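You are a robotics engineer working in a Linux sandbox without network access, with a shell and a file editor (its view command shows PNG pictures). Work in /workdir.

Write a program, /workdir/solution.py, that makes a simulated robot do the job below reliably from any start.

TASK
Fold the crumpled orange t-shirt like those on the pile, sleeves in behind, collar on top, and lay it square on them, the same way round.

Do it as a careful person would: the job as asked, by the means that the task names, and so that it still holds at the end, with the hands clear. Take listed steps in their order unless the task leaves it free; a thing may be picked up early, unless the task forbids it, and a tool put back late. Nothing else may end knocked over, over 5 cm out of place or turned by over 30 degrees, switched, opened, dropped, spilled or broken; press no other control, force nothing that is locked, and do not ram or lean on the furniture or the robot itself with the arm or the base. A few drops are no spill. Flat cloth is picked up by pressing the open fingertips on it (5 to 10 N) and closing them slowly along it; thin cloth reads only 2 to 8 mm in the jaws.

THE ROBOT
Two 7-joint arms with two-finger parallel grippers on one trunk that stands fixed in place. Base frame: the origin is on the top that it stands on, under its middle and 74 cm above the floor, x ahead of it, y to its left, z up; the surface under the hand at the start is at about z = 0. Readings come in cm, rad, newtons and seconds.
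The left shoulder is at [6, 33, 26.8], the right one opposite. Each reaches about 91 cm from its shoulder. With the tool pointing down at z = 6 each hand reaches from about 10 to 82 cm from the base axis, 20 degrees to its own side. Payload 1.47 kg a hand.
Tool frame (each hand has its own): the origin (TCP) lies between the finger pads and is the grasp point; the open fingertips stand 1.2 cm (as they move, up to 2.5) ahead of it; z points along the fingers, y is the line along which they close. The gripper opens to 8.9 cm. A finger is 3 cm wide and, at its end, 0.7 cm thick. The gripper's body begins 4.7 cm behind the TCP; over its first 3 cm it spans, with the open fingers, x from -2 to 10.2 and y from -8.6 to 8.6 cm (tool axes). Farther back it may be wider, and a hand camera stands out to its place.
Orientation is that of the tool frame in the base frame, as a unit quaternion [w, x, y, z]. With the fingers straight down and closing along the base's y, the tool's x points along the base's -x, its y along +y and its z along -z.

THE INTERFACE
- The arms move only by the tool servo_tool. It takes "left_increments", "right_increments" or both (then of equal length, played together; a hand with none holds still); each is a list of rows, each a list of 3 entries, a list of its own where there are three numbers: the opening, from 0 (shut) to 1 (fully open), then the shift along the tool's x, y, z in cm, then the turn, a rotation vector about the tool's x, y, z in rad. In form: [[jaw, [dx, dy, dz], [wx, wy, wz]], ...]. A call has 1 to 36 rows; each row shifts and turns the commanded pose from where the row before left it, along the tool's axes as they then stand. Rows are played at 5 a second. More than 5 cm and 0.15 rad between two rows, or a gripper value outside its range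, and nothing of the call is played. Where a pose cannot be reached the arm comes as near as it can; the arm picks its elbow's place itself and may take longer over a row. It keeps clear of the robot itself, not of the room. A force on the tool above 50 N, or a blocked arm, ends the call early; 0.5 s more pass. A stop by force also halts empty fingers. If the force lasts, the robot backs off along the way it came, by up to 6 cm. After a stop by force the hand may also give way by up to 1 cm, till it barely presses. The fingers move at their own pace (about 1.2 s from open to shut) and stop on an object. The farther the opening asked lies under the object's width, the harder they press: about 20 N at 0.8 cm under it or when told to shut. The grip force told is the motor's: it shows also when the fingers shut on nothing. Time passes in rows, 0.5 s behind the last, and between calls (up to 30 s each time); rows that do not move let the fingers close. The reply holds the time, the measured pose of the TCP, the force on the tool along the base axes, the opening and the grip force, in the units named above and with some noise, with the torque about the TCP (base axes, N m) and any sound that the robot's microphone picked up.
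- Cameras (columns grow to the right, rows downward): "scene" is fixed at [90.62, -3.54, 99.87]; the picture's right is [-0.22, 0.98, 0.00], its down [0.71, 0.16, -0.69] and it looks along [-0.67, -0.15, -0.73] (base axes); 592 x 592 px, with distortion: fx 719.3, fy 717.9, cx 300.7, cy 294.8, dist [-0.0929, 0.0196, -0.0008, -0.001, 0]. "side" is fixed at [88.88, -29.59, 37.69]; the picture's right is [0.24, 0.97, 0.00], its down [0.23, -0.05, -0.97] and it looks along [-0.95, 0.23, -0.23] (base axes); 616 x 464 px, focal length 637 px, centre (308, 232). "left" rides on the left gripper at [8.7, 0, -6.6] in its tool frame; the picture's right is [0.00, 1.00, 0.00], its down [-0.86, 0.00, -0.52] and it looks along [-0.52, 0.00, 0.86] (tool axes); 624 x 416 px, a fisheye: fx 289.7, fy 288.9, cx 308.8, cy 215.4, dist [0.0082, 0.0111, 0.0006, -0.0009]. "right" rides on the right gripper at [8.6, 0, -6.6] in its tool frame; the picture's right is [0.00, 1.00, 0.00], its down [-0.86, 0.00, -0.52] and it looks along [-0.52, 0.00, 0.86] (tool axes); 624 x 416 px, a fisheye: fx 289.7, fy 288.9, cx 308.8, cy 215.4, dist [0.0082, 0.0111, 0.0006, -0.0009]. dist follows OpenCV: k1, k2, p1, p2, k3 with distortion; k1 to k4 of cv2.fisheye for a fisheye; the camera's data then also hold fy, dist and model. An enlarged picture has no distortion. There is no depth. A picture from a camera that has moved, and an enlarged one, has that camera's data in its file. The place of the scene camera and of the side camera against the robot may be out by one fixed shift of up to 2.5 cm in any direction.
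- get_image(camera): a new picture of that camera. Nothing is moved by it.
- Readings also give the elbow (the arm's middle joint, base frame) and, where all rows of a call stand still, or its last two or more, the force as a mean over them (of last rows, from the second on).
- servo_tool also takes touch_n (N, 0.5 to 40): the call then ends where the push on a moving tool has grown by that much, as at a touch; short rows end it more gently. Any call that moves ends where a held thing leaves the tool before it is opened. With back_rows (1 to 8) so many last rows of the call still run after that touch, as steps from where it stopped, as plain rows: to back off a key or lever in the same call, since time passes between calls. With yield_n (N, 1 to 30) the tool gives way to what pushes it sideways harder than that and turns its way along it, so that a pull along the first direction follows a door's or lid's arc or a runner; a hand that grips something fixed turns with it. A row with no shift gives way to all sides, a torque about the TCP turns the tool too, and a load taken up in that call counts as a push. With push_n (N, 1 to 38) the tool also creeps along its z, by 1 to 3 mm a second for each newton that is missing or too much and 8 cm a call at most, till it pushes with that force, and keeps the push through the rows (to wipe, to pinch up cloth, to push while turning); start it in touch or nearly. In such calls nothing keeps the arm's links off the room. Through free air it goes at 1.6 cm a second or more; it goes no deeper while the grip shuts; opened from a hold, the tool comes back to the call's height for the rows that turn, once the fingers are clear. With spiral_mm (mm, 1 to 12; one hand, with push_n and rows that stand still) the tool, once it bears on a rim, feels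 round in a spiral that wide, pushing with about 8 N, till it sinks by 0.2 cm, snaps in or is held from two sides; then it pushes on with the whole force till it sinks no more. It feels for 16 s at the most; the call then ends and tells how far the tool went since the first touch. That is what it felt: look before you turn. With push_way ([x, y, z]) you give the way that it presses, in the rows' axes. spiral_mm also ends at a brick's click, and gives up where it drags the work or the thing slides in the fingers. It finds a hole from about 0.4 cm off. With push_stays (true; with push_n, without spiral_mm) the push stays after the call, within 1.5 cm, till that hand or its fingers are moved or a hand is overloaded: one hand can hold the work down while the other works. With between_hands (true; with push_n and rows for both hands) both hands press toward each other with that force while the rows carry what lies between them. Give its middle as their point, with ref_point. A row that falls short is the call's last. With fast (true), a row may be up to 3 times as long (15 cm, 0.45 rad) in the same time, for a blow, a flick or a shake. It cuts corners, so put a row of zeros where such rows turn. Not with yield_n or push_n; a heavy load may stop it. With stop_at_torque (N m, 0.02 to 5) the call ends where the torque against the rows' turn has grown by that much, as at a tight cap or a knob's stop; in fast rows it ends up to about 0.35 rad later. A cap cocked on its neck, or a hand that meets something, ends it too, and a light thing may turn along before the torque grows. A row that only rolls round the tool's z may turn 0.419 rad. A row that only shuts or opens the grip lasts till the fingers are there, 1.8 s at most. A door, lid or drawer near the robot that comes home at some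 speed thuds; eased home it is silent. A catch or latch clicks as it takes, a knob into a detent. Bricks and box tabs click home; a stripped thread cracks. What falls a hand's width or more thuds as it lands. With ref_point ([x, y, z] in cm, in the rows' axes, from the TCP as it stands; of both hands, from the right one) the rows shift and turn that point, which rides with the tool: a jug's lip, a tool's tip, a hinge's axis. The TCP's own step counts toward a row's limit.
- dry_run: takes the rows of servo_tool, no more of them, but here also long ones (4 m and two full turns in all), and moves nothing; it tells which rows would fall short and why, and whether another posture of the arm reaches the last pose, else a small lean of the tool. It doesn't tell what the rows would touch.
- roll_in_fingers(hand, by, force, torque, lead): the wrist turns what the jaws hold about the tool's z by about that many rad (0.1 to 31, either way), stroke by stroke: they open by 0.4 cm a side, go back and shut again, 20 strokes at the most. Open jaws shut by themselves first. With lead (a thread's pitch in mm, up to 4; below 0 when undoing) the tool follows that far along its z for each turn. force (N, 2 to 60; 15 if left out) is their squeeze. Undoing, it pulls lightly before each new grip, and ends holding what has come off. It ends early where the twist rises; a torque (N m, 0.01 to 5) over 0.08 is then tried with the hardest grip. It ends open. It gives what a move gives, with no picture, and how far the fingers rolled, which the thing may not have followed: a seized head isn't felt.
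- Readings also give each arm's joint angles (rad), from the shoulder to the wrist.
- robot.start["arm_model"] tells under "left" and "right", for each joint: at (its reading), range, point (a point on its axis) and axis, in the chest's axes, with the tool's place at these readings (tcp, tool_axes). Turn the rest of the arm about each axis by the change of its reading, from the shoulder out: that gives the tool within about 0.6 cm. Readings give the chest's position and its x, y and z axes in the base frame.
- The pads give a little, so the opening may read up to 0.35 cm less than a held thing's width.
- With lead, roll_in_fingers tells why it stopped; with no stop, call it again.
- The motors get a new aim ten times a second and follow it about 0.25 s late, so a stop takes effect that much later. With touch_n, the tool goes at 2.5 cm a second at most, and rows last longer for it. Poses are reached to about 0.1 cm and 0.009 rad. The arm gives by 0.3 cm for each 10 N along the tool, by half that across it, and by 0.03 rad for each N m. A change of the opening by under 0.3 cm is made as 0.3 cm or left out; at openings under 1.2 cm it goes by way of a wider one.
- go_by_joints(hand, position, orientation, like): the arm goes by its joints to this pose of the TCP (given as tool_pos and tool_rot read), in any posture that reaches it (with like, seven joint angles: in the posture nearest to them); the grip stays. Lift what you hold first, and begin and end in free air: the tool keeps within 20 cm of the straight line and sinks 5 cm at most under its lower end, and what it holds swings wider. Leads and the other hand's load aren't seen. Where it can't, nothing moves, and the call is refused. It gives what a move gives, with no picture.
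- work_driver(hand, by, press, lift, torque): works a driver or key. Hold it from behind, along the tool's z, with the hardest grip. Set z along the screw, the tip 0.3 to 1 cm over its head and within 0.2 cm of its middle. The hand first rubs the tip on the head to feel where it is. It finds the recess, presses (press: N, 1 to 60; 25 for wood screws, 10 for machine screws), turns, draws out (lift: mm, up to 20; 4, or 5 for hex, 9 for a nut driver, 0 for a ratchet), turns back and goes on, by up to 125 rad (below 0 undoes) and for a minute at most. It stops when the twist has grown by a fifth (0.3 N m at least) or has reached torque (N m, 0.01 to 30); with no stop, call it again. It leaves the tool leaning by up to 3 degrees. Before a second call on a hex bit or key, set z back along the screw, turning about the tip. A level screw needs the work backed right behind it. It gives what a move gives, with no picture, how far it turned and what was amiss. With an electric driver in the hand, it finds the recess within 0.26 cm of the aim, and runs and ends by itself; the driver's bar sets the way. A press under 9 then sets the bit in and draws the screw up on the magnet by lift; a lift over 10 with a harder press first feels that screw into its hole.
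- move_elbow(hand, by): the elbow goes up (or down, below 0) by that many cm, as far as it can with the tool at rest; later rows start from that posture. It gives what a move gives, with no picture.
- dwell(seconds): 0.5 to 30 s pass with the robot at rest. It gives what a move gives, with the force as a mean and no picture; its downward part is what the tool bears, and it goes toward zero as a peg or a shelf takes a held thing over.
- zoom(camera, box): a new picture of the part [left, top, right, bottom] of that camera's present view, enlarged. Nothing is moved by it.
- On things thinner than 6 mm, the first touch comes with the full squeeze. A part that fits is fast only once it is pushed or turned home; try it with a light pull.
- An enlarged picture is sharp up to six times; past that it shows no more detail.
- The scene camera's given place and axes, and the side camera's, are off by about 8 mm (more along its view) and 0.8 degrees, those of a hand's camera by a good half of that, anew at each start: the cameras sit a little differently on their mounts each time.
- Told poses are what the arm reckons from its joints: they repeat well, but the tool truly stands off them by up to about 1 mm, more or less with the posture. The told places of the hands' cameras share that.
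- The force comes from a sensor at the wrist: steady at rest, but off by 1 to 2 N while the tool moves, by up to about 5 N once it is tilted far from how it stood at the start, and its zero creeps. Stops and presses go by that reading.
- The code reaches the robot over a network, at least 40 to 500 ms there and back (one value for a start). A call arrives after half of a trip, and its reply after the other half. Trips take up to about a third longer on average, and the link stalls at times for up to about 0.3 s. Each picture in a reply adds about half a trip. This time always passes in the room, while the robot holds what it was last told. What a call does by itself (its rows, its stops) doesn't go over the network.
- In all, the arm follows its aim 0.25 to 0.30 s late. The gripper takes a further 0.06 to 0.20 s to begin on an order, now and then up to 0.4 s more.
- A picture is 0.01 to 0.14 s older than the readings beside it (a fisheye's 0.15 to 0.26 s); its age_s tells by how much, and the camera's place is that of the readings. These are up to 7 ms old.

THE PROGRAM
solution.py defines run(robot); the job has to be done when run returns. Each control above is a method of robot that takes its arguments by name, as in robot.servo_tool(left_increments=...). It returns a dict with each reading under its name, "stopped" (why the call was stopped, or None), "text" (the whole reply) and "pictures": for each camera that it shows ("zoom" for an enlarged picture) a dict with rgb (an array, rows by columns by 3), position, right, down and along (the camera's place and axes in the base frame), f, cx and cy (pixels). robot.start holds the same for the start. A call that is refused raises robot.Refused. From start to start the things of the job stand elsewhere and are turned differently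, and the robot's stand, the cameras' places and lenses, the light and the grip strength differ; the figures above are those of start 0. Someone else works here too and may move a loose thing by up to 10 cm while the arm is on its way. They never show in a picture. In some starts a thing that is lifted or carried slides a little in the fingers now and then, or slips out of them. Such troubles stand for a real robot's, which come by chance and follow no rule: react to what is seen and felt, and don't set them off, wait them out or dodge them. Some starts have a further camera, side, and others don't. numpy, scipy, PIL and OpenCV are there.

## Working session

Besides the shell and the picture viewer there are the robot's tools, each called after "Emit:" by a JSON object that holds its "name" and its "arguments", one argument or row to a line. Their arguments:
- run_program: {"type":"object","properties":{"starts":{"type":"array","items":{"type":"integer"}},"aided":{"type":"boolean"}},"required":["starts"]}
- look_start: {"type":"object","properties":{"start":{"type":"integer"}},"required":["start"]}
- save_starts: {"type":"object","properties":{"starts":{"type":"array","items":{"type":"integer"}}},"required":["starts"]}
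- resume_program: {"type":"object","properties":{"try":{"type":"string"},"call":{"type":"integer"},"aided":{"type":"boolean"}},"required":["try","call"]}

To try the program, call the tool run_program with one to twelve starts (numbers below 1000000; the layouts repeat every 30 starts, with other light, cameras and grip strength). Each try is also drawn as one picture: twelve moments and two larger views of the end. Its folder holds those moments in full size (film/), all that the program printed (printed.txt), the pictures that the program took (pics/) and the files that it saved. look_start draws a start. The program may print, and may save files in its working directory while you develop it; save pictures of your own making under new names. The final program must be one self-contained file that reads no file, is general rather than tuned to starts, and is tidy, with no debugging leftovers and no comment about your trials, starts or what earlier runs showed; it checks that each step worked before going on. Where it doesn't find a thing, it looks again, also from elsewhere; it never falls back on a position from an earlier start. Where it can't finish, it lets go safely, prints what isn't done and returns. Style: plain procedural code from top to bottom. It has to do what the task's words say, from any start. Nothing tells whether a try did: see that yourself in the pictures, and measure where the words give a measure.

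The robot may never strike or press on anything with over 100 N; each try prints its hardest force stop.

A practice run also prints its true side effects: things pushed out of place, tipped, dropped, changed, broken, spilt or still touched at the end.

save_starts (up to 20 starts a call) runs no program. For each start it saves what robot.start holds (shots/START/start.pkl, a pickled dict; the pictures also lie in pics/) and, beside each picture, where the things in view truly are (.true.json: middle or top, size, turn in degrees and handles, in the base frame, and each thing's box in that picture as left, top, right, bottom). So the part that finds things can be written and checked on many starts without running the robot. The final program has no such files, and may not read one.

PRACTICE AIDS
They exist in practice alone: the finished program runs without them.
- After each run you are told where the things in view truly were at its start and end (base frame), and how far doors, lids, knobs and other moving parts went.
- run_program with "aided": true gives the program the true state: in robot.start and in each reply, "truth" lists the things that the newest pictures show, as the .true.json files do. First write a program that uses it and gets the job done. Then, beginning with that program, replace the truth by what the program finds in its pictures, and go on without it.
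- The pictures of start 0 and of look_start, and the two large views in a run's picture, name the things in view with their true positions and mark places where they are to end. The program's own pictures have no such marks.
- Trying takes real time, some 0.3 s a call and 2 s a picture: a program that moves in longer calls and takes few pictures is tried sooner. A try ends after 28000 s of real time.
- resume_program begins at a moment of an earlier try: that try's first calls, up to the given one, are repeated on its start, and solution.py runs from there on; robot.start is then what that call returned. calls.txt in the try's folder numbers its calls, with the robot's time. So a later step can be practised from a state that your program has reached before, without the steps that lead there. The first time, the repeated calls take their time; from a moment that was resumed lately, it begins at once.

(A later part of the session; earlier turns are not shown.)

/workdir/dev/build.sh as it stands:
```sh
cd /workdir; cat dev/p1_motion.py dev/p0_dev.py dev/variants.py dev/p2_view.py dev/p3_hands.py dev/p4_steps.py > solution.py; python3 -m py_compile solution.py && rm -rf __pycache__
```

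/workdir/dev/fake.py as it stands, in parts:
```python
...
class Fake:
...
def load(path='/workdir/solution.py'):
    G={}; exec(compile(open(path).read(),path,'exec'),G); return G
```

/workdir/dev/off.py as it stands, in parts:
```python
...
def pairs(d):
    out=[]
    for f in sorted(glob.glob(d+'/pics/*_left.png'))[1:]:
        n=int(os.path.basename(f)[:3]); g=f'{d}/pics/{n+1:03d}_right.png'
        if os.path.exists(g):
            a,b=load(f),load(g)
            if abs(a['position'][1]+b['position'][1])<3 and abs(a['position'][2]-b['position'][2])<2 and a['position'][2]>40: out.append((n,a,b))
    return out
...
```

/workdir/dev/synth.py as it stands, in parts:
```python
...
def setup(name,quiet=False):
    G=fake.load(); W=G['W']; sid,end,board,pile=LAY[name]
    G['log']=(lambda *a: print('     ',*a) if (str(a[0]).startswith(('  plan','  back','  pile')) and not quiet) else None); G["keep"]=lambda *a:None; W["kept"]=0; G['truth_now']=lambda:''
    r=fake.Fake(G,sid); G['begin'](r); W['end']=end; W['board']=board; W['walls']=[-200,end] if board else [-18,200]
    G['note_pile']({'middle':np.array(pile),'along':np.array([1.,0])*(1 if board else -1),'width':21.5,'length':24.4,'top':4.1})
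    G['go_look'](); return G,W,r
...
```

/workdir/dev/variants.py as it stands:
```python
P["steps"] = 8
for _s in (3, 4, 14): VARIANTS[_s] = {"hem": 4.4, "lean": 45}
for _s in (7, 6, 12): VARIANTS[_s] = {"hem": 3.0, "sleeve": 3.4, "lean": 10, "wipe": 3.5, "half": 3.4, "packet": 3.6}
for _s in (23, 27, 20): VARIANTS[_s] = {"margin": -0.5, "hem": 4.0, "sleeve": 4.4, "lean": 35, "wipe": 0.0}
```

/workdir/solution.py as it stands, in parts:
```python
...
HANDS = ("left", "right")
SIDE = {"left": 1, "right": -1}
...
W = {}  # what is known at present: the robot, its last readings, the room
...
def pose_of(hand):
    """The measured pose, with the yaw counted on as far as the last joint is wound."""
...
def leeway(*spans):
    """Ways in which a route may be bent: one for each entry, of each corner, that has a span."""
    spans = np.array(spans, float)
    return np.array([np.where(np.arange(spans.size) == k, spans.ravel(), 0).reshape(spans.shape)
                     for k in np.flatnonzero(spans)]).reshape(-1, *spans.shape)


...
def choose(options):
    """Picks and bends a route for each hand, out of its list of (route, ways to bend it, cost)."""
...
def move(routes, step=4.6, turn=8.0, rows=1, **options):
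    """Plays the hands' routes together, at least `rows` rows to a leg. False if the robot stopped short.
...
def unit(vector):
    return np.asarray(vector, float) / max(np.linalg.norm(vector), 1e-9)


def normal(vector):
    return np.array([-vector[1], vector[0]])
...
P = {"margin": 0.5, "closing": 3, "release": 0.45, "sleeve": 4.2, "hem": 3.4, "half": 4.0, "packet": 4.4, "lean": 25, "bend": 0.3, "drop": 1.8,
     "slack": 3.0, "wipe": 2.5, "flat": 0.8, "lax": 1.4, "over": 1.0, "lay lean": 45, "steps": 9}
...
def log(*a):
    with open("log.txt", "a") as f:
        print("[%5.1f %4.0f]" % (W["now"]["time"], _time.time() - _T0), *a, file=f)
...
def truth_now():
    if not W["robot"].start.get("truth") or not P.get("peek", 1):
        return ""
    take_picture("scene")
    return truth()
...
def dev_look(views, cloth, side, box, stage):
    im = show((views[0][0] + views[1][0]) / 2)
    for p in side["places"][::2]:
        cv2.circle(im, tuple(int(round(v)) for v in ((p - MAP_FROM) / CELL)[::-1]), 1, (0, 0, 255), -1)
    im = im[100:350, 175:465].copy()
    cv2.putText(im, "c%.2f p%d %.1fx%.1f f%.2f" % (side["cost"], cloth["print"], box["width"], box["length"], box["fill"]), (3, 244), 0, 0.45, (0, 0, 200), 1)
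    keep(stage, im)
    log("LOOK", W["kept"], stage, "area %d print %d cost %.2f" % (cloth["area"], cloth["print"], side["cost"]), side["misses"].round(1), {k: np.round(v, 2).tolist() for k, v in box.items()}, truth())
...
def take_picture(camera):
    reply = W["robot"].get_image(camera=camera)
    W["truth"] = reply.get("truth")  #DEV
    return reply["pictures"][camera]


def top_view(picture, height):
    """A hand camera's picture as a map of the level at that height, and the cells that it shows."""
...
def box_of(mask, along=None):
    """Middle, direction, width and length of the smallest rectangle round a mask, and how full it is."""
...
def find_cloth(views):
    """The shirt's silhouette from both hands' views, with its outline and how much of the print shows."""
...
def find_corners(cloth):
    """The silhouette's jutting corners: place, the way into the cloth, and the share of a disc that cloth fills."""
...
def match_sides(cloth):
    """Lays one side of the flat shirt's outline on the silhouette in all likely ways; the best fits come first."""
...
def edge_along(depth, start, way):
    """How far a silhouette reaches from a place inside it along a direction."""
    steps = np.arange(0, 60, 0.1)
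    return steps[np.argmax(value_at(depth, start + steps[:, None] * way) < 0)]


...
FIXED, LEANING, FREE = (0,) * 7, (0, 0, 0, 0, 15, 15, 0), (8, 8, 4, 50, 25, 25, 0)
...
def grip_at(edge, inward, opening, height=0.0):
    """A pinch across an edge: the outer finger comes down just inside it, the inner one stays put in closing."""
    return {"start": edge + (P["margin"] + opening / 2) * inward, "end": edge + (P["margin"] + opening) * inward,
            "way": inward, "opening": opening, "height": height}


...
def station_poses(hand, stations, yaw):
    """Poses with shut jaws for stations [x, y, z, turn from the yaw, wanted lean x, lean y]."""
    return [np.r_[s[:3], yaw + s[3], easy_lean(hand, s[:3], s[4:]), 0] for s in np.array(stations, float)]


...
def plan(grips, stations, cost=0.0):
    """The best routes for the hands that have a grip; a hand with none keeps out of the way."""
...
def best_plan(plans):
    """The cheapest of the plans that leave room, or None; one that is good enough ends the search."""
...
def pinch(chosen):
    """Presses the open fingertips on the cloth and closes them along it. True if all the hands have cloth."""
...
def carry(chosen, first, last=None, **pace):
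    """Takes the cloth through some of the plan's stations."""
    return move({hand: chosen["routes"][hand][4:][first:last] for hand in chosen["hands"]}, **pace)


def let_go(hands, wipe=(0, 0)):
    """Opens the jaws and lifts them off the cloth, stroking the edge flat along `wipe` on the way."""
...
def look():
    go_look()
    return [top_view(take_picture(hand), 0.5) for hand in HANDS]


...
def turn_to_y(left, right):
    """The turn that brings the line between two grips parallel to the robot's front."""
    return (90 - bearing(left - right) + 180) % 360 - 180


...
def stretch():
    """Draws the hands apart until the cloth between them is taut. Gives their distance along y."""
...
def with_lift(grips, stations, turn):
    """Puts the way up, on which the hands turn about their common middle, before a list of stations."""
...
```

```bash
cd /workdir; cat > dev/x1.py <<'E'


def lay_stations(stations):
    options = {hand: [(station_poses(hand, stations[hand], pose_of(hand)[3]), leeway(*[LEANING] * len(stations[hand])), 0)]
               for hand in HANDS}
    chosen = choose(options)
    log("  plan lay %.1f" % chosen["room"], chosen["explain"], chosen["routes"]["left"].round().tolist(), chosen["routes"]["right"].round().tolist())
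    return chosen


def hem_grips(cloth, a, b):
    along = normal(unit(a - b))
    along = along * np.sign((cloth["middle"] - a) @ along)
    grips = []
    for corner, out in ((a, unit(a - b)), (b, unit(b - a))):
        inside = corner + 4 * along - 4 * out
        place = inside + (edge_along(cloth["depth"], inside, out) - 1.9) * out
        grips.append(grip_at(place - edge_along(cloth["depth"], place, -along) * along, along, P["hem"]))
    return grips


def run(robot):
    import pickle, base64
    W.update(pickle.loads(base64.b64decode(STATE)))
    W.update(robot=robot, now=robot.start)
    views = [top_view(take_picture(hand), 0.5) for hand in HANDS]
    cloth = find_cloth(views)
    corners = [c[0] for c in find_corners(cloth)]
    a, b = (min(corners, key=lambda c: np.linalg.norm(c - t)) for t in ([36.5, 15.3], [39.8, -17.2]))
    grips = dict(zip(HANDS, hem_grips(cloth, a, b)))
    log(grips)
    turn = turn_to_y(a, b)
    chosen = best_plan([plan(grips, with_lift(grips, {h: [[55, -4 + 14 * SIDE[h], 50, turn, -15, 0]] for h in HANDS}, turn))])
    if pinch(chosen) and carry(chosen, 0):
        width = stretch()
        take_picture("scene")
        y = {h: -3 + (width - 0.6) / 2 * SIDE[h] for h in HANDS}
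        lay = lay_stations({h: [[55, y[h] - 1, 43, 0, -15, 0], [33, y[h], 22, 0, 0, 0], [12, y[h], 2, 0, -10, 0]] for h in HANDS})
        move({h: lay["routes"][h][:2] for h in HANDS}, step=4)
        log("half", truth_now())
        move({h: lay["routes"][h][2:] for h in HANDS}, step=3)
        log("down", truth_now())
        let_go(HANDS, (-2.5, 0))
    views = look()
    cloth = find_cloth(views)
    dev_look(views, cloth, match_sides(cloth)[0], box_of(cloth["mask"]), "x")
E
cat > dev/state.py <<'E'
import sys,pickle,base64,numpy as np
sys.path.insert(0,'/workdir/dev'); import fake
G=fake.load(); W=G['W']; st=pickle.load(open('/workdir/shots/27/start.pkl','rb'))
G['learn_arms'](st); W.update(end=51.0,board=False,walls=[-18,200],jaw={'left':1.0,'right':1.0},held=[])
G['note_pile']({'middle':np.array([30.87,32.01]),'along':np.array([-0.9994,-0.034]),'width':21.3,'length':23.6,'top':3.0})
open('/workdir/dev/variants.py','w').write("STATE = %r\n"%base64.b64encode(pickle.dumps(W,protocol=2)))
E
python3 dev/state.py && sh dev/build.sh && cat dev/x1.py >> solution.py && cat > /tmp/t.py <<'E'
import sys,os; sys.path.insert(0,'/workdir/dev'); import fake,off,numpy as np
os.makedirs('/tmp/f',exist_ok=True); os.chdir('/tmp/f')
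if os.path.exists('log.txt'): os.remove('log.txt')
G=fake.load(); r=fake.Fake(G,27); G['begin'](r); G['go_look']()
n,a,b=[p for p in off.pairs('/workdir/runs/007_start27') if p[0]==48][0]
r.pics=dict(r.start['pictures'],left=a,right=b); r.start=dict(r.now,pictures=r.pics,truth=r.start['truth']); G['run'](r)
print(open('log.txt').read())
E
python3 /tmp/t.py | cut -c1-400
```

```text
Traceback (most recent call last):
  File "/tmp/t.py", line 5, in <module>
    n,a,b=[p for p in off.pairs('/workdir/runs/007_start27') if p[0]==48][0]
          ~~~~~~~~~~~~~~~~~~~~~~~~~~~~~~~~~~~~~~~~~~~~~~~~~~~~~~~~~~~~~~~^^^
IndexError: list index out of range
```

```bash
cd /workdir; cat dev/off.py; ls runs/007_start27/pics | grep png | tr '\n' ' '
```

```text
"""Offline look at the LOOK pictures of earlier tries."""
import sys,glob,json,cv2,numpy as np,time,os
sys.path.insert(0,'/workdir/dev')
from cam import load
def lib(*parts):
    G={}
    for p in parts or ('p1_motion','p2_view'): exec(compile(open(f'/workdir/dev/{p}.py').read(),p,'exec'),G)
    return G
def pairs(d):
    out=[]
    for f in sorted(glob.glob(d+'/pics/*_left.png'))[1:]:
        n=int(os.path.basename(f)[:3]); g=f'{d}/pics/{n+1:03d}_right.png'
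        if os.path.exists(g):
            a,b=load(f),load(g)
            if abs(a['position'][1]+b['position'][1])<3 and abs(a['position'][2]-b['position'][2])<2 and a['position'][2]>40: out.append((n,a,b))
    return out
def pile(G,sid):
    t=json.load(open('/workdir/dev/piles.json'))[str(sid%30)] or [9,-55,-89]
    return {'middle':np.array(t[:2]),'along':np.array([-1.,0])*np.sign(t[1]),'width':21.5,'length':24.4,'top':4.1}
def draw(G,views,cloth,sides,corners=(),text=''):
    im=np.clip(np.minimum(views[0][0],9)*0.5+views[1][0]*0.5,0,1.3)*190
    im=np.ascontiguousarray(im.astype(np.uint8)[:,:,::-1])
    px=lambda p:tuple(int(round(v)) for v in ((np.asarray(p)-G['MAP_FROM'])/G['CELL'])[::-1])
    if cloth:
        for p in cloth['outline'][::2]: im[px(p)[1],px(p)[0]]=(0,255,255)
    for s,c in zip(sides[:1],((255,0,0),(0,160,0))):
        for p in s['places']: cv2.circle(im,px(p),1,c,-1)
    for t,i,_ in corners: cv2.line(im,px(t),px(t+3*i),(0,255,0),1)
    im=im[100:350,165:455].copy()
    for i,l in enumerate(text.split('\n')): cv2.putText(im,l,(3,12+13*i),0,0.42,(200,0,0),1)
    return im
def sheet(ims,cols=6):
    while len(ims)%cols: ims.append(ims[0]*0)
    cv2.imwrite('/workdir/dev/a.png',np.vstack([np.hstack(ims[i:i+cols]) for i in range(0,len(ims),cols)]))
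if __name__=='__main__':
    G=lib(); W=G['W']; ims=[]
    for d in sorted(glob.glob(f'/workdir/runs/{sys.argv[1]}*'),key=lambda d:int(d.split('start')[-1].split('_')[0])):
        sid=int(d.split('start')[-1].split('_')[0]); W['pile']=pile(G,sid)
        for i,(n,a,b) in enumerate(pairs(d)):
            t0=time.time(); views=[G['top_view'](p,0.5) for p in (a,b)]
            if i==0:
                W['end'],W['board']=G['find_table_end'](views); print(sid,W['end'],W['board']); continue
            c=G['find_cloth'](views); s=G['match_sides'](c); k=G['find_corners'](c)
            ims.append(draw(G,views,c,s,k,'%d/%d a%d p%d c%.2f\n%s'%(sid,n,c['area'],c['print'],s[0]['cost'],s[0]['misses'].round(1))))
    print(time.time()-t0); sheet(ims)
000_left.png 000_right.png 000_scene.png 000_side.png 006_left.png 007_right.png 011_left.png 015_left.png 017_left.png 019_right.png 031_left.png 032_right.png 041_scene.png 046_left.png 047_right.png 057_scene.png 063_left.png 064_right.png 074_scene.png 079_left.png 080_right.png 089_scene.png 095_left.png 096_right.png 105_scene.png 111_left.png 112_right.png 121_scene.png 127_left.png 128_right.png 136_scene.png 
```

```bash
cd /workdir; sed -i 's/p\[0\]==48/p[0]==46/' /tmp/t.py; python3 /tmp/t.py | cut -c1-400; head -3 runs/007_start27/calls.txt
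```

```text
[  1.1    0]     l [36.0, 16.0, 33.0, 0.1, -0.1, -0.0] g8.88 F[0.0, 0.0, 0.0] r [36.0, -37.5, 33.0, 0.0, 0.0, 0.0] g8.88 F[0.0, 0.0, 0.0]
[  4.8    0]     l [36.0, 16.0, 33.0, 0.0, -0.1, -0.0] g8.88 F[0.0, 0.0, 0.0] r [36.0, -37.5, 33.0, 360.0, 0.0, 0.0] g8.88 F[0.0, 0.0, 0.0]
[  4.8    0]   back 4.9 it0 bend 0.0 
[  6.3    0]     l [36.0, 15.0, 43.5, 0.0, 16.0, -0.0] g8.88 F[0.0, 0.0, 0.0] r [36.0, -15.0, 43.5, 360.0, 16.0, -0.0] g8.88 F[0.0, 0.0, 0.0]
[  6.3    0] {'left': {'start': array([20.64580666, 17.47210998]), 'end': array([18.95007532, 17.35171382]), 'way': array([-0.99748902, -0.07082127]), 'opening': 3.4, 'height': 0.0}, 'right': {'start': array([ 27.52865972, -13.10585722]), 'end': array([ 25.83292839, -13.22625338]), 'way': array([-0.99748902, -0.07082127]), 'opening': 3.4, 'height': 0.0}}
[  6.3    0]   plan ['left', 'right'] room 2.7 cost 1.0 it2 bend 0.9  tilts [8, 0]
[  9.0    0]     l [20.6, 17.5, 9.8, 94.1, 8.8, -11.5] g3.39 F[0.0, 0.0, 0.0] r [27.5, -13.1, 9.8, 274.1, 0.0, 0.0] g3.39 F[0.0, 0.0, 0.0]
[ 10.3    0]     l [20.6, 17.5, 1.0, 94.1, 0.6, -8.5] g3.39 F[0.0, 0.0, 0.0] r [27.5, -13.1, 0.8, 274.1, -0.0, -0.0] g3.39 F[0.0, 0.0, 0.0]
[ 11.6    0]     l [20.6, 17.5, 1.0, 94.1, 0.6, -8.5] g3.39 F[0.0, 0.0, 0.0] r [27.5, -13.1, 0.8, 274.1, 0.0, -0.0] g3.39 F[0.0, 0.0, 0.0]
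[ 13.5    1]     l [19.0, 17.4, 1.0, 94.1, 0.6, -8.5] g0.35 F[0.0, 0.0, 0.0] r [25.9, -13.2, 0.8, 274.1, 0.0, 0.0] g0.35 F[0.0, 0.0, 0.0]
[ 17.2    1]     l [55.0, 10.0, 50.0, 90.0, -20.0, 5.0] g0.35 F[0.0, 0.0, 0.0] r [55.0, -18.0, 50.0, 270.0, -20.0, 0.0] g0.35 F[0.0, 0.0, 0.0]
[ 18.3    1]     l [55.0, 11.0, 50.0, 90.0, -20.0, 5.0] g0.35 F[0.0, 0.0, 0.0] r [55.0, -19.0, 50.0, 270.0, -20.0, 0.0] g0.35 F[0.0, 0.0, 0.0]
[ 18.3    1] stretched 30.000000000000004 {'own_corners': [[35.8, -6.4, 0.6], [33.9, -11.4, 0.2], [29.3, -6.3, 0.1], [33.0, -23.9, 0.7]], 'neck': [27.3, -13.9, 0.2], 'top_z': 8.0, 'lies_open': 0.2, 'centre': [30.7, -9.5, 2.6]}
[ 18.3    1]   plan lay 2.4 it2 bend 2.4  [[55.0, 11.0, 43.0, 90.0, -15.0, -0.0, 0.0], [33.0, 12.0, 22.0, 90.0, -2.0, -4.0, 0.0], [12.0, 12.0, 2.0, 90.0, 4.0, -10.0, 0.0]] [[55.0, -19.0, 43.0, 270.0, -14.0, -5.0, 0.0], [33.0, -18.0, 22.0, 270.0, 2.0, 11.0, 0.0], [12.0, -18.0, 2.0, 270.0, 11.0, 15.0, 0.0]]
[ 21.0    1]     l [33.0, 11.7, 22.0, 90.0, -2.4, -3.8] g0.35 F[0.0, 0.0, 0.0] r [33.0, -17.7, 22.0, 270.0, 1.8, 10.7] g0.35 F[0.0, 0.0, 0.0]
[ 21.0    1] half {'own_corners': [[35.8, -6.4, 0.6], [33.9, -11.4, 0.2], [29.3, -6.3, 0.1], [33.0, -23.9, 0.7]], 'neck': [27.3, -13.9, 0.2], 'top_z': 8.0, 'lies_open': 0.2, 'centre': [30.7, -9.5, 2.6]}
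[ 23.7    1]     l [12.0, 11.7, 2.0, 90.0, 4.4, -10.0] g0.35 F[0.0, 0.0, 0.0] r [12.0, -17.7, 2.0, 270.0, 11.4, 15.1] g0.35 F[0.0, 0.0, 0.0]
[ 23.7    1] down {'own_corners': [[35.8, -6.4, 0.6], [33.9, -11.4, 0.2], [29.3, -6.3, 0.1], [33.0, -23.9, 0.7]], 'neck': [27.3, -13.9, 0.2], 'top_z': 8.0, 'lies_open': 0.2, 'centre': [30.7, -9.5, 2.6]}
[ 25.8    1]     l [9.0, 11.7, 10.0, 90.0, 4.4, -10.0] g4.00 F[0.0, 0.0, 0.0] r [9.0, -17.7, 10.0, 270.0, 11.4, 15.1] g4.00 F[0.0, 0.0, 0.0]
[ 25.8    1]   back 3.0 it8 bend 1.0 
[ 28.1    1]     l [36.0, 15.0, 43.5, 0.0, 16.0, -0.0] g8.88 F[0.0, 0.0, 0.0] r [36.0, -15.0, 43.5, 360.0, 16.0, -0.0] g8.88 F[0.0, 0.0, 0.0]
[ 28.1    1] LOOK 1 x area 482 print 0 cost 1.92 [2.6 1.6 3.  1.5 1.4 3. ] {'middle': [21.26, -0.11], 'along': [0.05, 1.0], 'width': 18.9, 'length': 38.95, 'fill': 0.66} {'own_corners': [[35.8, -6.4, 0.6], [33.9, -11.4, 0.2], [29.3, -6.3, 0.1], [33.0, -23.9, 0.7]], 'neck': [27.3, -13.9, 0.2], 'top_z': 8.0, 'lies_open': 0.2, 'centre': [30.7, -9.5, 2.6]}

1 2.0 s servo_tool
2 6.7 s servo_tool
3 8.9 s servo_tool
```

```bash
cd /workdir; head -52 runs/007_start27/calls.txt | tr '\n' ';'; sed -i 's/p\[0\]==46/p[0]==63/' /tmp/t.py; python3 /tmp/t.py | cut -c1-400 | sed -n 5,11p
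```

```text
1 2.0 s servo_tool;2 6.7 s servo_tool;3 8.9 s servo_tool;4 10.6 s go_by_joints;5 11.1 s get_image;6 11.8 s get_image;7 14.6 s servo_tool;8 16.1 s dwell;9 16.6 s get_image;10 19.0 s servo_tool;11 20.5 s dwell;12 21.0 s get_image;13 23.7 s servo_tool;14 24.2 s get_image;15 25.1 s get_image;16 28.7 s servo_tool;17 30.2 s servo_tool;18 31.8 s servo_tool;19 35.6 s servo_tool;20 42.8 s servo_tool;21 45.3 s servo_tool;22 49.2 s servo_tool;23 49.7 s get_image;24 50.4 s get_image;25 53.5 s servo_tool;26 55.0 s servo_tool;27 56.6 s servo_tool;28 60.0 s servo_tool;29 64.4 s servo_tool;30 67.3 s servo_tool;31 67.7 s get_image;32 72.0 s servo_tool;33 74.5 s servo_tool;34 77.0 s servo_tool;35 77.5 s get_image;36 78.2 s get_image;37 81.8 s servo_tool;38 83.4 s servo_tool;39 85.0 s servo_tool;40 89.0 s servo_tool;41 93.7 s servo_tool;42 97.8 s servo_tool;43 98.3 s get_image;44 102.8 s servo_tool;45 105.2 s servo_tool;46 108.5 s servo_tool;47 110.1 s go_by_joints;48 110.6 s get_image;49 111.3 s get_image;50 115.9 s servo_tool;51 118.4 s servo_tool;52 120.0 s servo_tool;[  6.3    0] {'left': {'start': array([36.00715619, 12.62006115]), 'end': array([34.31570543, 12.44978393]), 'way': array([-0.99497103, -0.10016307]), 'opening': 3.4, 'height': 0.0}, 'right': {'start': array([ 39.0136469 , -16.24657816]), 'end': array([ 37.32219614, -16.41685537]), 'way': array([-0.99497103, -0.10016307]), 'opening': 3.4, 'height': 0.0}}
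[  6.3    0]   plan ['left', 'right'] room 4.8 cost 0.0 it0 bend 0.0  tilts [0, 0]
[ 10.6    0]     l [36.0, 12.6, 9.8, 95.7, 0.0, 0.0] g3.39 F[0.0, 0.0, 0.0] r [39.0, -16.2, 9.8, 95.7, -0.0, 0.0] g3.39 F[0.0, 0.0, 0.0]
[ 11.9    0]     l [36.0, 12.6, 0.8, 95.7, -0.0, -0.0] g3.39 F[0.0, 0.0, 0.0] r [39.0, -16.2, 0.8, 95.7, -0.0, 0.0] g3.39 F[0.0, 0.0, 0.0]
[ 13.2    0]     l [36.0, 12.6, 0.8, 95.7, -0.0, 0.0] g3.39 F[0.0, 0.0, 0.0] r [39.0, -16.2, 0.8, 95.7, -0.0, 0.0] g3.39 F[0.0, 0.0, 0.0]
[ 15.1    0]     l [34.4, 12.4, 0.8, 95.7, 0.0, 0.0] g0.35 F[0.0, 0.0, 0.0] r [37.4, -16.4, 0.8, 95.7, 0.0, 0.0] g0.35 F[0.0, 0.0, 0.0]
[ 18.4    0]     l [55.0, 10.0, 50.0, 90.0, -20.0, 5.0] g0.35 F[0.0, 0.0, 0.0] r [55.0, -18.0, 50.0, 90.0, -20.0, 0.0] g0.35 F[0.0, 0.0, 0.0]
```

Emit:
{"name": "resume_program", "arguments": {
  "try": "007_start27",
  "call": 49,
  "aided": true
}}

```text
start 27: the program ran to its end; ended at 152 s after 20 calls; force stops 0; side effects: none; picture: runs/008_start27/film.png
truly, at the start (base frame, cm): orange t-shirt middle [30.7, -9.5, 2.6], its own corners (two of the hem, then the upper outer ends) [[35.8, -6.4, 0.6], [33.9, -11.4, 0.2], [29.3, -6.3, 0.1], [33.0, -23.9, 0.7]], the middle of its top edge [27.3, -13.9, 0.2], 20% lying open
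truly, at the end (base frame, cm): orange t-shirt middle [29.9, -1.9, 0.5], its own corners (two of the hem, then the upper outer ends) [[12.0, 13.8, 0.7], [11.6, -18.3, 1.6], [41.6, -26.0, 0.1], [43.5, 21.4, 0.1]], the middle of its top edge [51.0, 0.0, 0.2], 84% lying open
```

```bash
cd /workdir; cut -c1-330 runs/008_start27/log.txt; ls runs/008_start27 runs/008_start27/pics; python3 - <<'E'
import cv2,glob,numpy as np
d='runs/008_start27/'
ims=[cv2.imread(f) for f in sorted(glob.glob(d+'pics/*scene.png'))][-3:]
v=cv2.imread(glob.glob(d+'v*x.png')[0]); v=cv2.resize(v,None,fx=2.3,fy=2.3,interpolation=cv2.INTER_CUBIC)
ims=[cv2.resize(i,(592,592)) for i in ims]
l=cv2.imread(sorted(glob.glob(d+'pics/*left.png'))[-1])
top=np.hstack(ims); bot=np.zeros((v.shape[0],top.shape[1],3),np.uint8); bot[:,:v.shape[1]]=v; bot[:l.shape[0],700:700+l.shape[1]]=l
cv2.imwrite('dev/a.png',np.vstack([top,bot]))
E
```

```text
[111.3  822] {'left': {'start': array([35.92411462, 12.78194542]), 'end': array([34.23419765, 12.59706541]), 'way': array([-0.99406881, -0.10875294]), 'opening': 3.4, 'height': 0.0}, 'right': {'start': array([ 38.99959992, -16.24939731]), 'end': array([ 37.30968294, -16.43427732]), 'way': array([-0.99406881, -0.10875294]), 'open
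[111.3  822]   plan ['left', 'right'] room 4.9 cost 0.0 it0 bend 0.0  tilts [0, 0]
[117.9  829]     l [35.8, 12.7, 9.9, 96.3, -0.1, 0.4] g3.45 F[0.1, 0.0, 0.3] r [38.8, -16.3, 9.8, 96.1, 0.1, -0.1] g3.36 F[0.1, 0.5, 0.4]
[120.2  840]     l [35.8, 12.8, 0.9, 96.2, 0.3, -0.3] g3.45 F[0.1, 0.1, 0.1] r [39.0, -16.2, 0.8, 96.2, 0.1, -0.1] g3.36 F[-0.1, 0.4, 0.2]
[121.8  852]     l [36.0, 12.9, 0.3, 96.2, 0.2, -0.2] g3.48 F[-0.7, 0.9, 7.5] r [39.2, -16.1, 0.3, 96.2, 0.1, -0.2] g3.36 F[-0.8, -0.3, 6.1]
[123.9  873]     l [34.5, 12.6, 0.3, 96.3, -0.1, -0.1] g0.64 F[1.4, 0.3, 5.8] r [37.6, -16.3, 0.3, 96.2, -0.6, 0.1] g0.43 F[0.9, 0.6, 6.7]
[127.5  913]     l [55.1, 9.9, 49.5, 89.8, -19.4, 4.8] g0.61 F[0.1, 0.6, -0.7] r [55.3, -18.1, 49.5, 90.0, -19.4, -0.2] g0.43 F[0.5, 0.6, -0.3]
[129.7  932]     l [54.9, 11.9, 49.5, 89.8, -19.6, 5.0] g0.52 F[0.1, -1.4, -0.2] r [55.2, -20.0, 49.6, 90.1, -19.5, -0.3] g0.43 F[0.1, 2.6, -0.2]
[129.7  932]     !! stopped in row 6 (left hand): the force on the tool changed by as much as was asked; the commanded pose now lies on the row's line, as far along as th
[129.7  936] stretched 31.959444568559043 {'own_corners': [[55.0, 13.3, 49.2], [55.7, -20.5, 49.3], [51.4, -24.0, 15.2], [61.0, 17.1, 16.7]], 'neck': [55.2, 0.7, 8.6], 'top_z': 51.4, 'lies_open': 0.1, 'centre': [54.9, -2.6, 29.6]}
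[129.7  943]   plan lay 2.6 it2 bend 2.4  [[55.0, 12.0, 43.0, 90.0, -15.0, -1.0, 0.0], [33.0, 13.0, 22.0, 90.0, -2.0, -3.0, 0.0], [12.0, 13.0, 2.0, 90.0, -0.0, -13.0, 0.0]] [[55.0, -20.0, 43.0, 90.0, -15.0, -0.0, 0.0], [33.0, -19.0, 22.0, 90.0, 0.0, 12.0, 0.0], [12.0, -19.0, 2.0, 90.0, 20.0, 8.0, 0.0]]
[134.2  975]     l [33.0, 12.7, 21.9, 89.9, -2.1, -2.9] g0.52 F[0.1, -1.4, 0.0] r [33.0, -18.8, 21.9, 89.9, -0.3, 12.0] g0.43 F[-0.2, 1.5, 0.0]
[134.2  981] half {'own_corners': [[33.1, 14.1, 21.8], [33.4, -19.3, 21.6], [45.9, -23.4, 0.1], [46.3, 20.6, 0.1]], 'neck': [51.4, 0.5, -7.4], 'top_z': 24.0, 'lies_open': 0.44, 'centre': [41.1, -1.9, 6.5]}
[137.8 1015]     l [12.1, 12.6, 2.2, 89.8, -0.3, -12.1] g0.52 F[0.5, -1.1, 0.1] r [11.9, -18.8, 2.2, 90.3, 20.0, 7.9] g0.41 F[0.4, 0.8, 0.3]
[137.8 1021] down {'own_corners': [[12.0, 14.1, 2.2], [12.2, -19.2, 1.8], [41.6, -26.0, 0.1], [43.5, 21.4, 0.1]], 'neck': [51.0, 0.0, 0.2], 'top_z': 4.3, 'lies_open': 0.8, 'centre': [30.1, -2.0, 0.6]}
[141.9 1044]     l [9.0, 12.6, 7.6, 89.8, -0.4, -11.9] g4.03 F[0.3, -0.1, 0.3] r [8.8, -18.8, 7.6, 90.2, 20.2, 7.5] g4.00 F[0.3, 0.3, 0.1]
[141.9 1044]     !! stopped in row 7 (right hand): the arm was blocked (upper arm on something outside); the commanded pose is now the measured one
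[141.9 1044]   back 3.0 it2 bend 1.4 
[146.3 1049]     l [35.9, 14.9, 43.6, 0.0, 15.5, -0.1] g8.87 F[-0.1, -0.5, 0.4] r [36.0, -15.0, 43.5, 359.9, 15.9, -0.2] g8.87 F[-0.1, 0.4, 0.1]
[150.0 1059] LOOK 1 x area 1494 print 107 cost 0.90 [2.5 0.6 1.5 0.5 0.3 0.6] {'middle': [30.5, -2.75], 'along': [0.0, 1.0], 'width': 42.75, 'length': 47.75, 'fill': 0.73} {'own_corners': [[12.0, 13.8, 0.7], [11.6, -18.3, 1.6], [41.6, -26.0, 0.1], [43.5, 21.4, 0.1]], 'neck': [51.0, 0.0, 0.2], 'top_z': 3.2, 'lies_open': 0.84, 'ce
runs/008_start27:
calls.txt
film
film.png
log.txt
pics
printed.txt
solution.py
v01_x.png

runs/008_start27/pics:
066_right.json
066_right.png
068_left.json
068_left.png
069_right.json
069_right.png
078_scene.json
078_scene.png
079_scene.json
079_scene.png
081_scene.json
081_scene.png
083_scene.json
083_scene.png
089_left.json
089_left.png
090_right.json
090_right.png
```

View /workdir/dev/a.png

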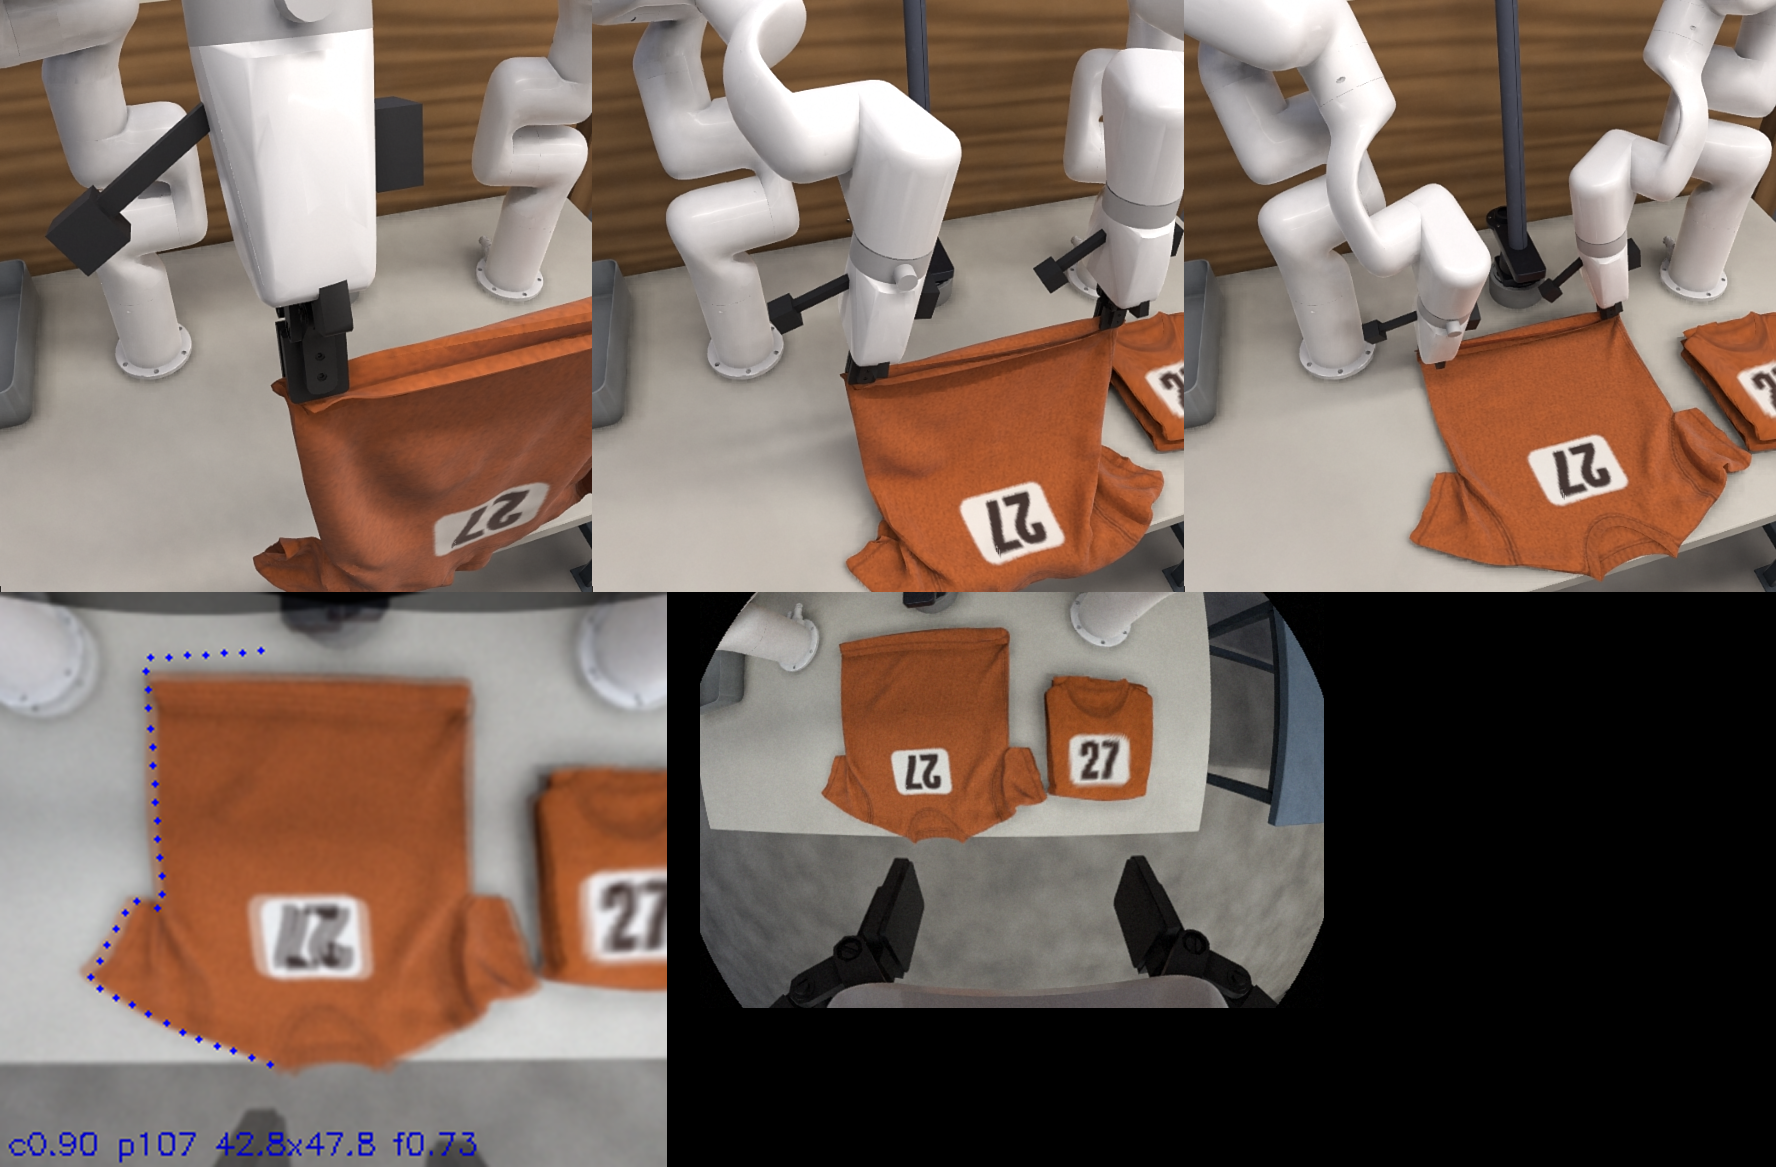

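```bash
cd /workdir; python3 - <<'E'
import pickle,json,numpy as np,cv2
for s in range(30):
    d=pickle.load(open(f'shots/{s}/start.pkl','rb')); p=d['pictures']['scene']
    T={}
    for c in d['pictures']:
        for t in json.load(open(f'shots/{s}/pics/000_{c}.true.json'))['things']: T[t['name']]=t
    print(s,np.round(p['position']),p['rgb'].shape[:2],round(p['f']),'side' in d['pictures'],[(k[:8],t['centre'],t.get('size')) for k,t in T.items() if 'orange' not in k and 'pile' not in k])
print(p.keys())
ims=[cv2.resize(pickle.load(open(f'shots/{s}/start.pkl','rb'))['pictures']['scene']['rgb'][:,:,::-1],(500,500)) for s in (5,4,6)]
cv2.imwrite('dev/a.png',np.hstack(ims))
E
```

```text
0 [ 91.  -4. 100.] (592, 592) 719 True []
1 [ 79. -42.  55.] (592, 592) 682 True []
2 [ 79. -42.  65.] (592, 592) 644 True []
3 [ 83. -25.  62.] (592, 592) 662 True []
4 [-67. -52.  89.] (592, 592) 703 True []
5 [-40. -23.  71.] (592, 592) 585 True []
6 [ 65. -52.  69.] (592, 592) 719 True []
7 [ 73. -38.  78.] (592, 592) 556 True []
8 [ 95. -26.  60.] (592, 592) 547 True []
9 [ 64. -39.  80.] (592, 592) 558 True []
10 [ 79. -30.  75.] (592, 592) 520 True []
11 [ 66. -33.  81.] (592, 592) 575 True []
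12 [-72. -34.  89.] (592, 592) 719 True []
13 [80. 16. 56.] (592, 592) 698 True []
14 [71. 15. 65.] (592, 592) 691 True []
15 [64. 16. 69.] (592, 592) 719 True []
16 [67.  8. 78.] (592, 592) 645 True []
17 [ 65. -25.  85.] (592, 592) 559 True []
18 [ 89. -33. 112.] (592, 592) 719 True []
19 [-0. 31. 69.] (592, 592) 687 True []
20 [ 65. -49.  78.] (592, 592) 624 True []
21 [-13. -46.  71.] (592, 592) 589 True []
22 [ 57. -61.  82.] (592, 592) 719 True []
23 [76. -2. 67.] (592, 592) 588 True []
24 [67. -8. 73.] (592, 592) 719 True []
25 [ 64. -71.  63.] (592, 592) 719 True []
26 [67. 27. 72.] (592, 592) 686 True []
27 [ 72. -25.  77.] (592, 592) 587 True []
28 [ 76. -49. 106.] (592, 592) 719 True []
29 [74. 18. 62.] (592, 592) 719 True []
dict_keys(['position', 'right', 'down', 'along', 'f', 'cx', 'cy', 'fy', 'dist', 'model', 'age_s', 'rgb'])
```

View /workdir/dev/a.png

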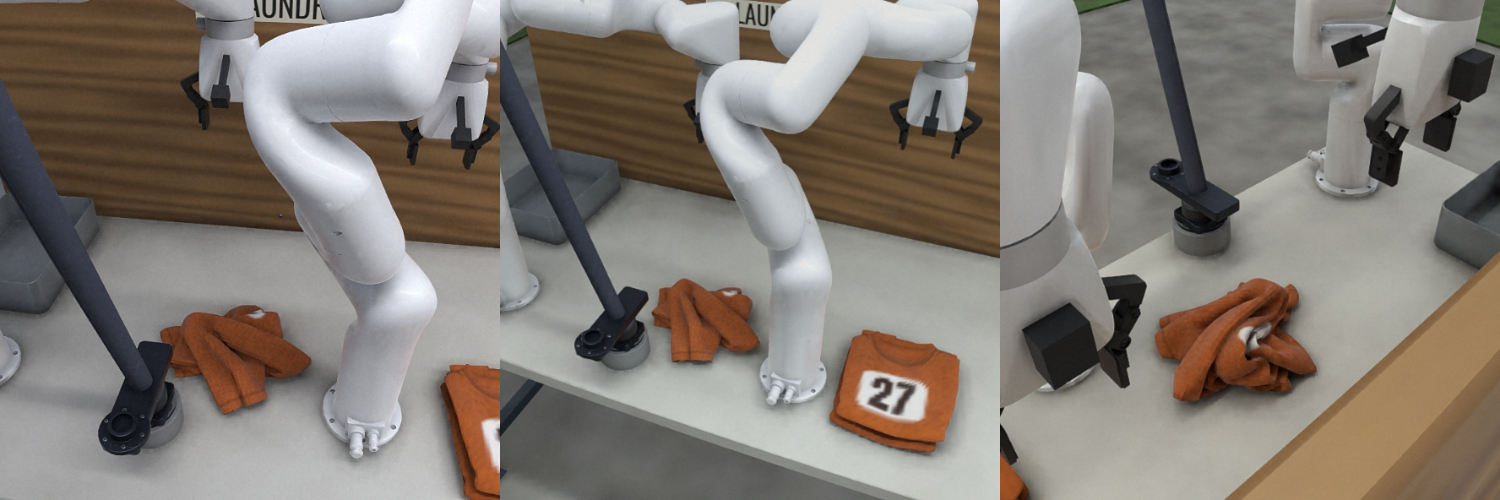

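```bash
cd /workdir; python3 - <<'E'
import pickle,json,numpy as np,cv2
ims=[]
for s in range(30):
    d=pickle.load(open(f'shots/{s}/start.pkl','rb')); p=d['pictures']['side']
    print(s,np.round(p['position']).tolist(),end='; ')
    im=cv2.resize(p['rgb'][:,:,::-1],(308,232)).copy(); cv2.putText(im,str(s),(5,20),0,0.7,(0,0,255),2); ims.append(im)
cv2.imwrite('dev/b.png',np.vstack([np.hstack(ims[i*6:i*6+6]) for i in range(2)]))
E
```

```text
0 [89.0, -30.0, 38.0]; 1 [53.0, 47.0, 41.0]; 2 [29.0, 50.0, 49.0]; 3 [74.0, 68.0, 62.0]; 4 [44.0, 49.0, 46.0]; 5 [-123.0, -18.0, 78.0]; 6 [-20.0, -122.0, 40.0]; 7 [129.0, -29.0, 61.0]; 8 [106.0, 52.0, 50.0]; 9 [66.0, 72.0, 44.0]; 10 [135.0, -28.0, 39.0]; 11 [-51.0, -51.0, 47.0]; 12 [-123.0, -70.0, 60.0]; 13 [78.0, -83.0, 43.0]; 14 [123.0, -11.0, 39.0]; 15 [78.0, -29.0, 34.0]; 16 [60.0, 58.0, 47.0]; 17 [-88.0, -40.0, 50.0]; 18 [-53.0, -36.0, 33.0]; 19 [38.0, 81.0, 51.0]; 20 [29.0, 48.0, 46.0]; 21 [71.0, -57.0, 33.0]; 22 [-48.0, -55.0, 52.0]; 23 [84.0, -52.0, 37.0]; 24 [87.0, 24.0, 30.0]; 25 [-18.0, -123.0, 61.0]; 26 [120.0, -10.0, 63.0]; 27 [88.0, 18.0, 34.0]; 28 [85.0, -49.0, 33.0]; 29 [123.0, -9.0, 36.0]; 
```

```bash
cd /workdir; cat > /tmp/t2.py <<'E'
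import sys,os; sys.path.insert(0,'/workdir/dev'); import synth,numpy as np
G,W,r=synth.setup('A32',True)
pts=[[38.8,-16.3,9.8,96,0,0,.4],[39,-16,.3,96,0,0,0],[55,-18,49.5,90,-19,0,0],[55,-20,43,90,-15,0,0],[33,-18.8,22,90,0,12,0],[12,-18.8,2.2,90,20,8,0],[9,-18.8,7.6,90,20,7.5,.45]]
for p in pts:
    G['move']({'right':p}); c,room=G['room_for']('right',G['pose_of']('right')[None,None])
    print(p[:3],np.round(G['joints']('right'),2),room[0,0].round(1),'elbow',c[0,0,10].round(),'minx',(c[0,0,:,0]-G['RADII']).min().round(1))
E
python3 /tmp/t2.py; ls runs/008_start27/film
```

```text
[38.8, -16.3, 9.8] [-0.07 -0.2   0.55  2.56  0.15  0.76  1.82] [ 5.  36.4 15.  15.8 17.3 15.2 28.9 37.9] elbow [  7. -35.  57.] minx -2.8
[39, -16, 0.3] [-0.11  0.13  0.56  2.61 -0.16  0.43  2.06] [ 5.  37.8 13.8 16.  19.3 18.   9.9 33.8] elbow [ 16. -36.  55.] minx 0.0
[55, -18, 49.5] [-0.24 -0.02  0.59  1.32 -0.1   1.53  1.9 ] [ 5.   9.6 28.7 22.1 19.9 18.  43.6 51.8] elbow [ 12. -36.  56.] minx 0.0
[55, -20, 43] [-0.28 -0.08  0.54  1.55 -0.03  1.41  1.84] [ 5.  13.2 30.5 22.8 19.9 17.5 43.6 51.8] elbow [ 10. -36.  57.] minx -0.5
[33, -18.8, 22] [-0.12 -0.6   0.62  2.43  0.15  1.31  1.93] [ 5.  34.1 18.2 16.9 10.8  4.5 43.6 44.5] elbow [ -5. -33.  55.] minx -13.5
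[12, -18.8, 2.2] [ 0.25 -0.56  0.8   3.01  0.69  1.04  1.97] [ 5.  50.9  3.7  3.6 12.9  2.1 10.8 35.7] elbow [ -3. -35.  55.] minx -15.9
[9, -18.8, 7.6] [ 0.4  -0.93  0.67  3.01  0.67  1.4   2.05] [ 5.  51.8  3.8  2.8 12.9 -4.8 20.4 38.3] elbow [-11. -41.  50.] minx -22.8
00_0s.png
01_12s.png
02_30s.png
03_43s.png
04_55s.png
05_72s.png
06_89s.png
07_105s.png
08_118s.png
09_130s.png
10_138s.png
11_152s.png
```

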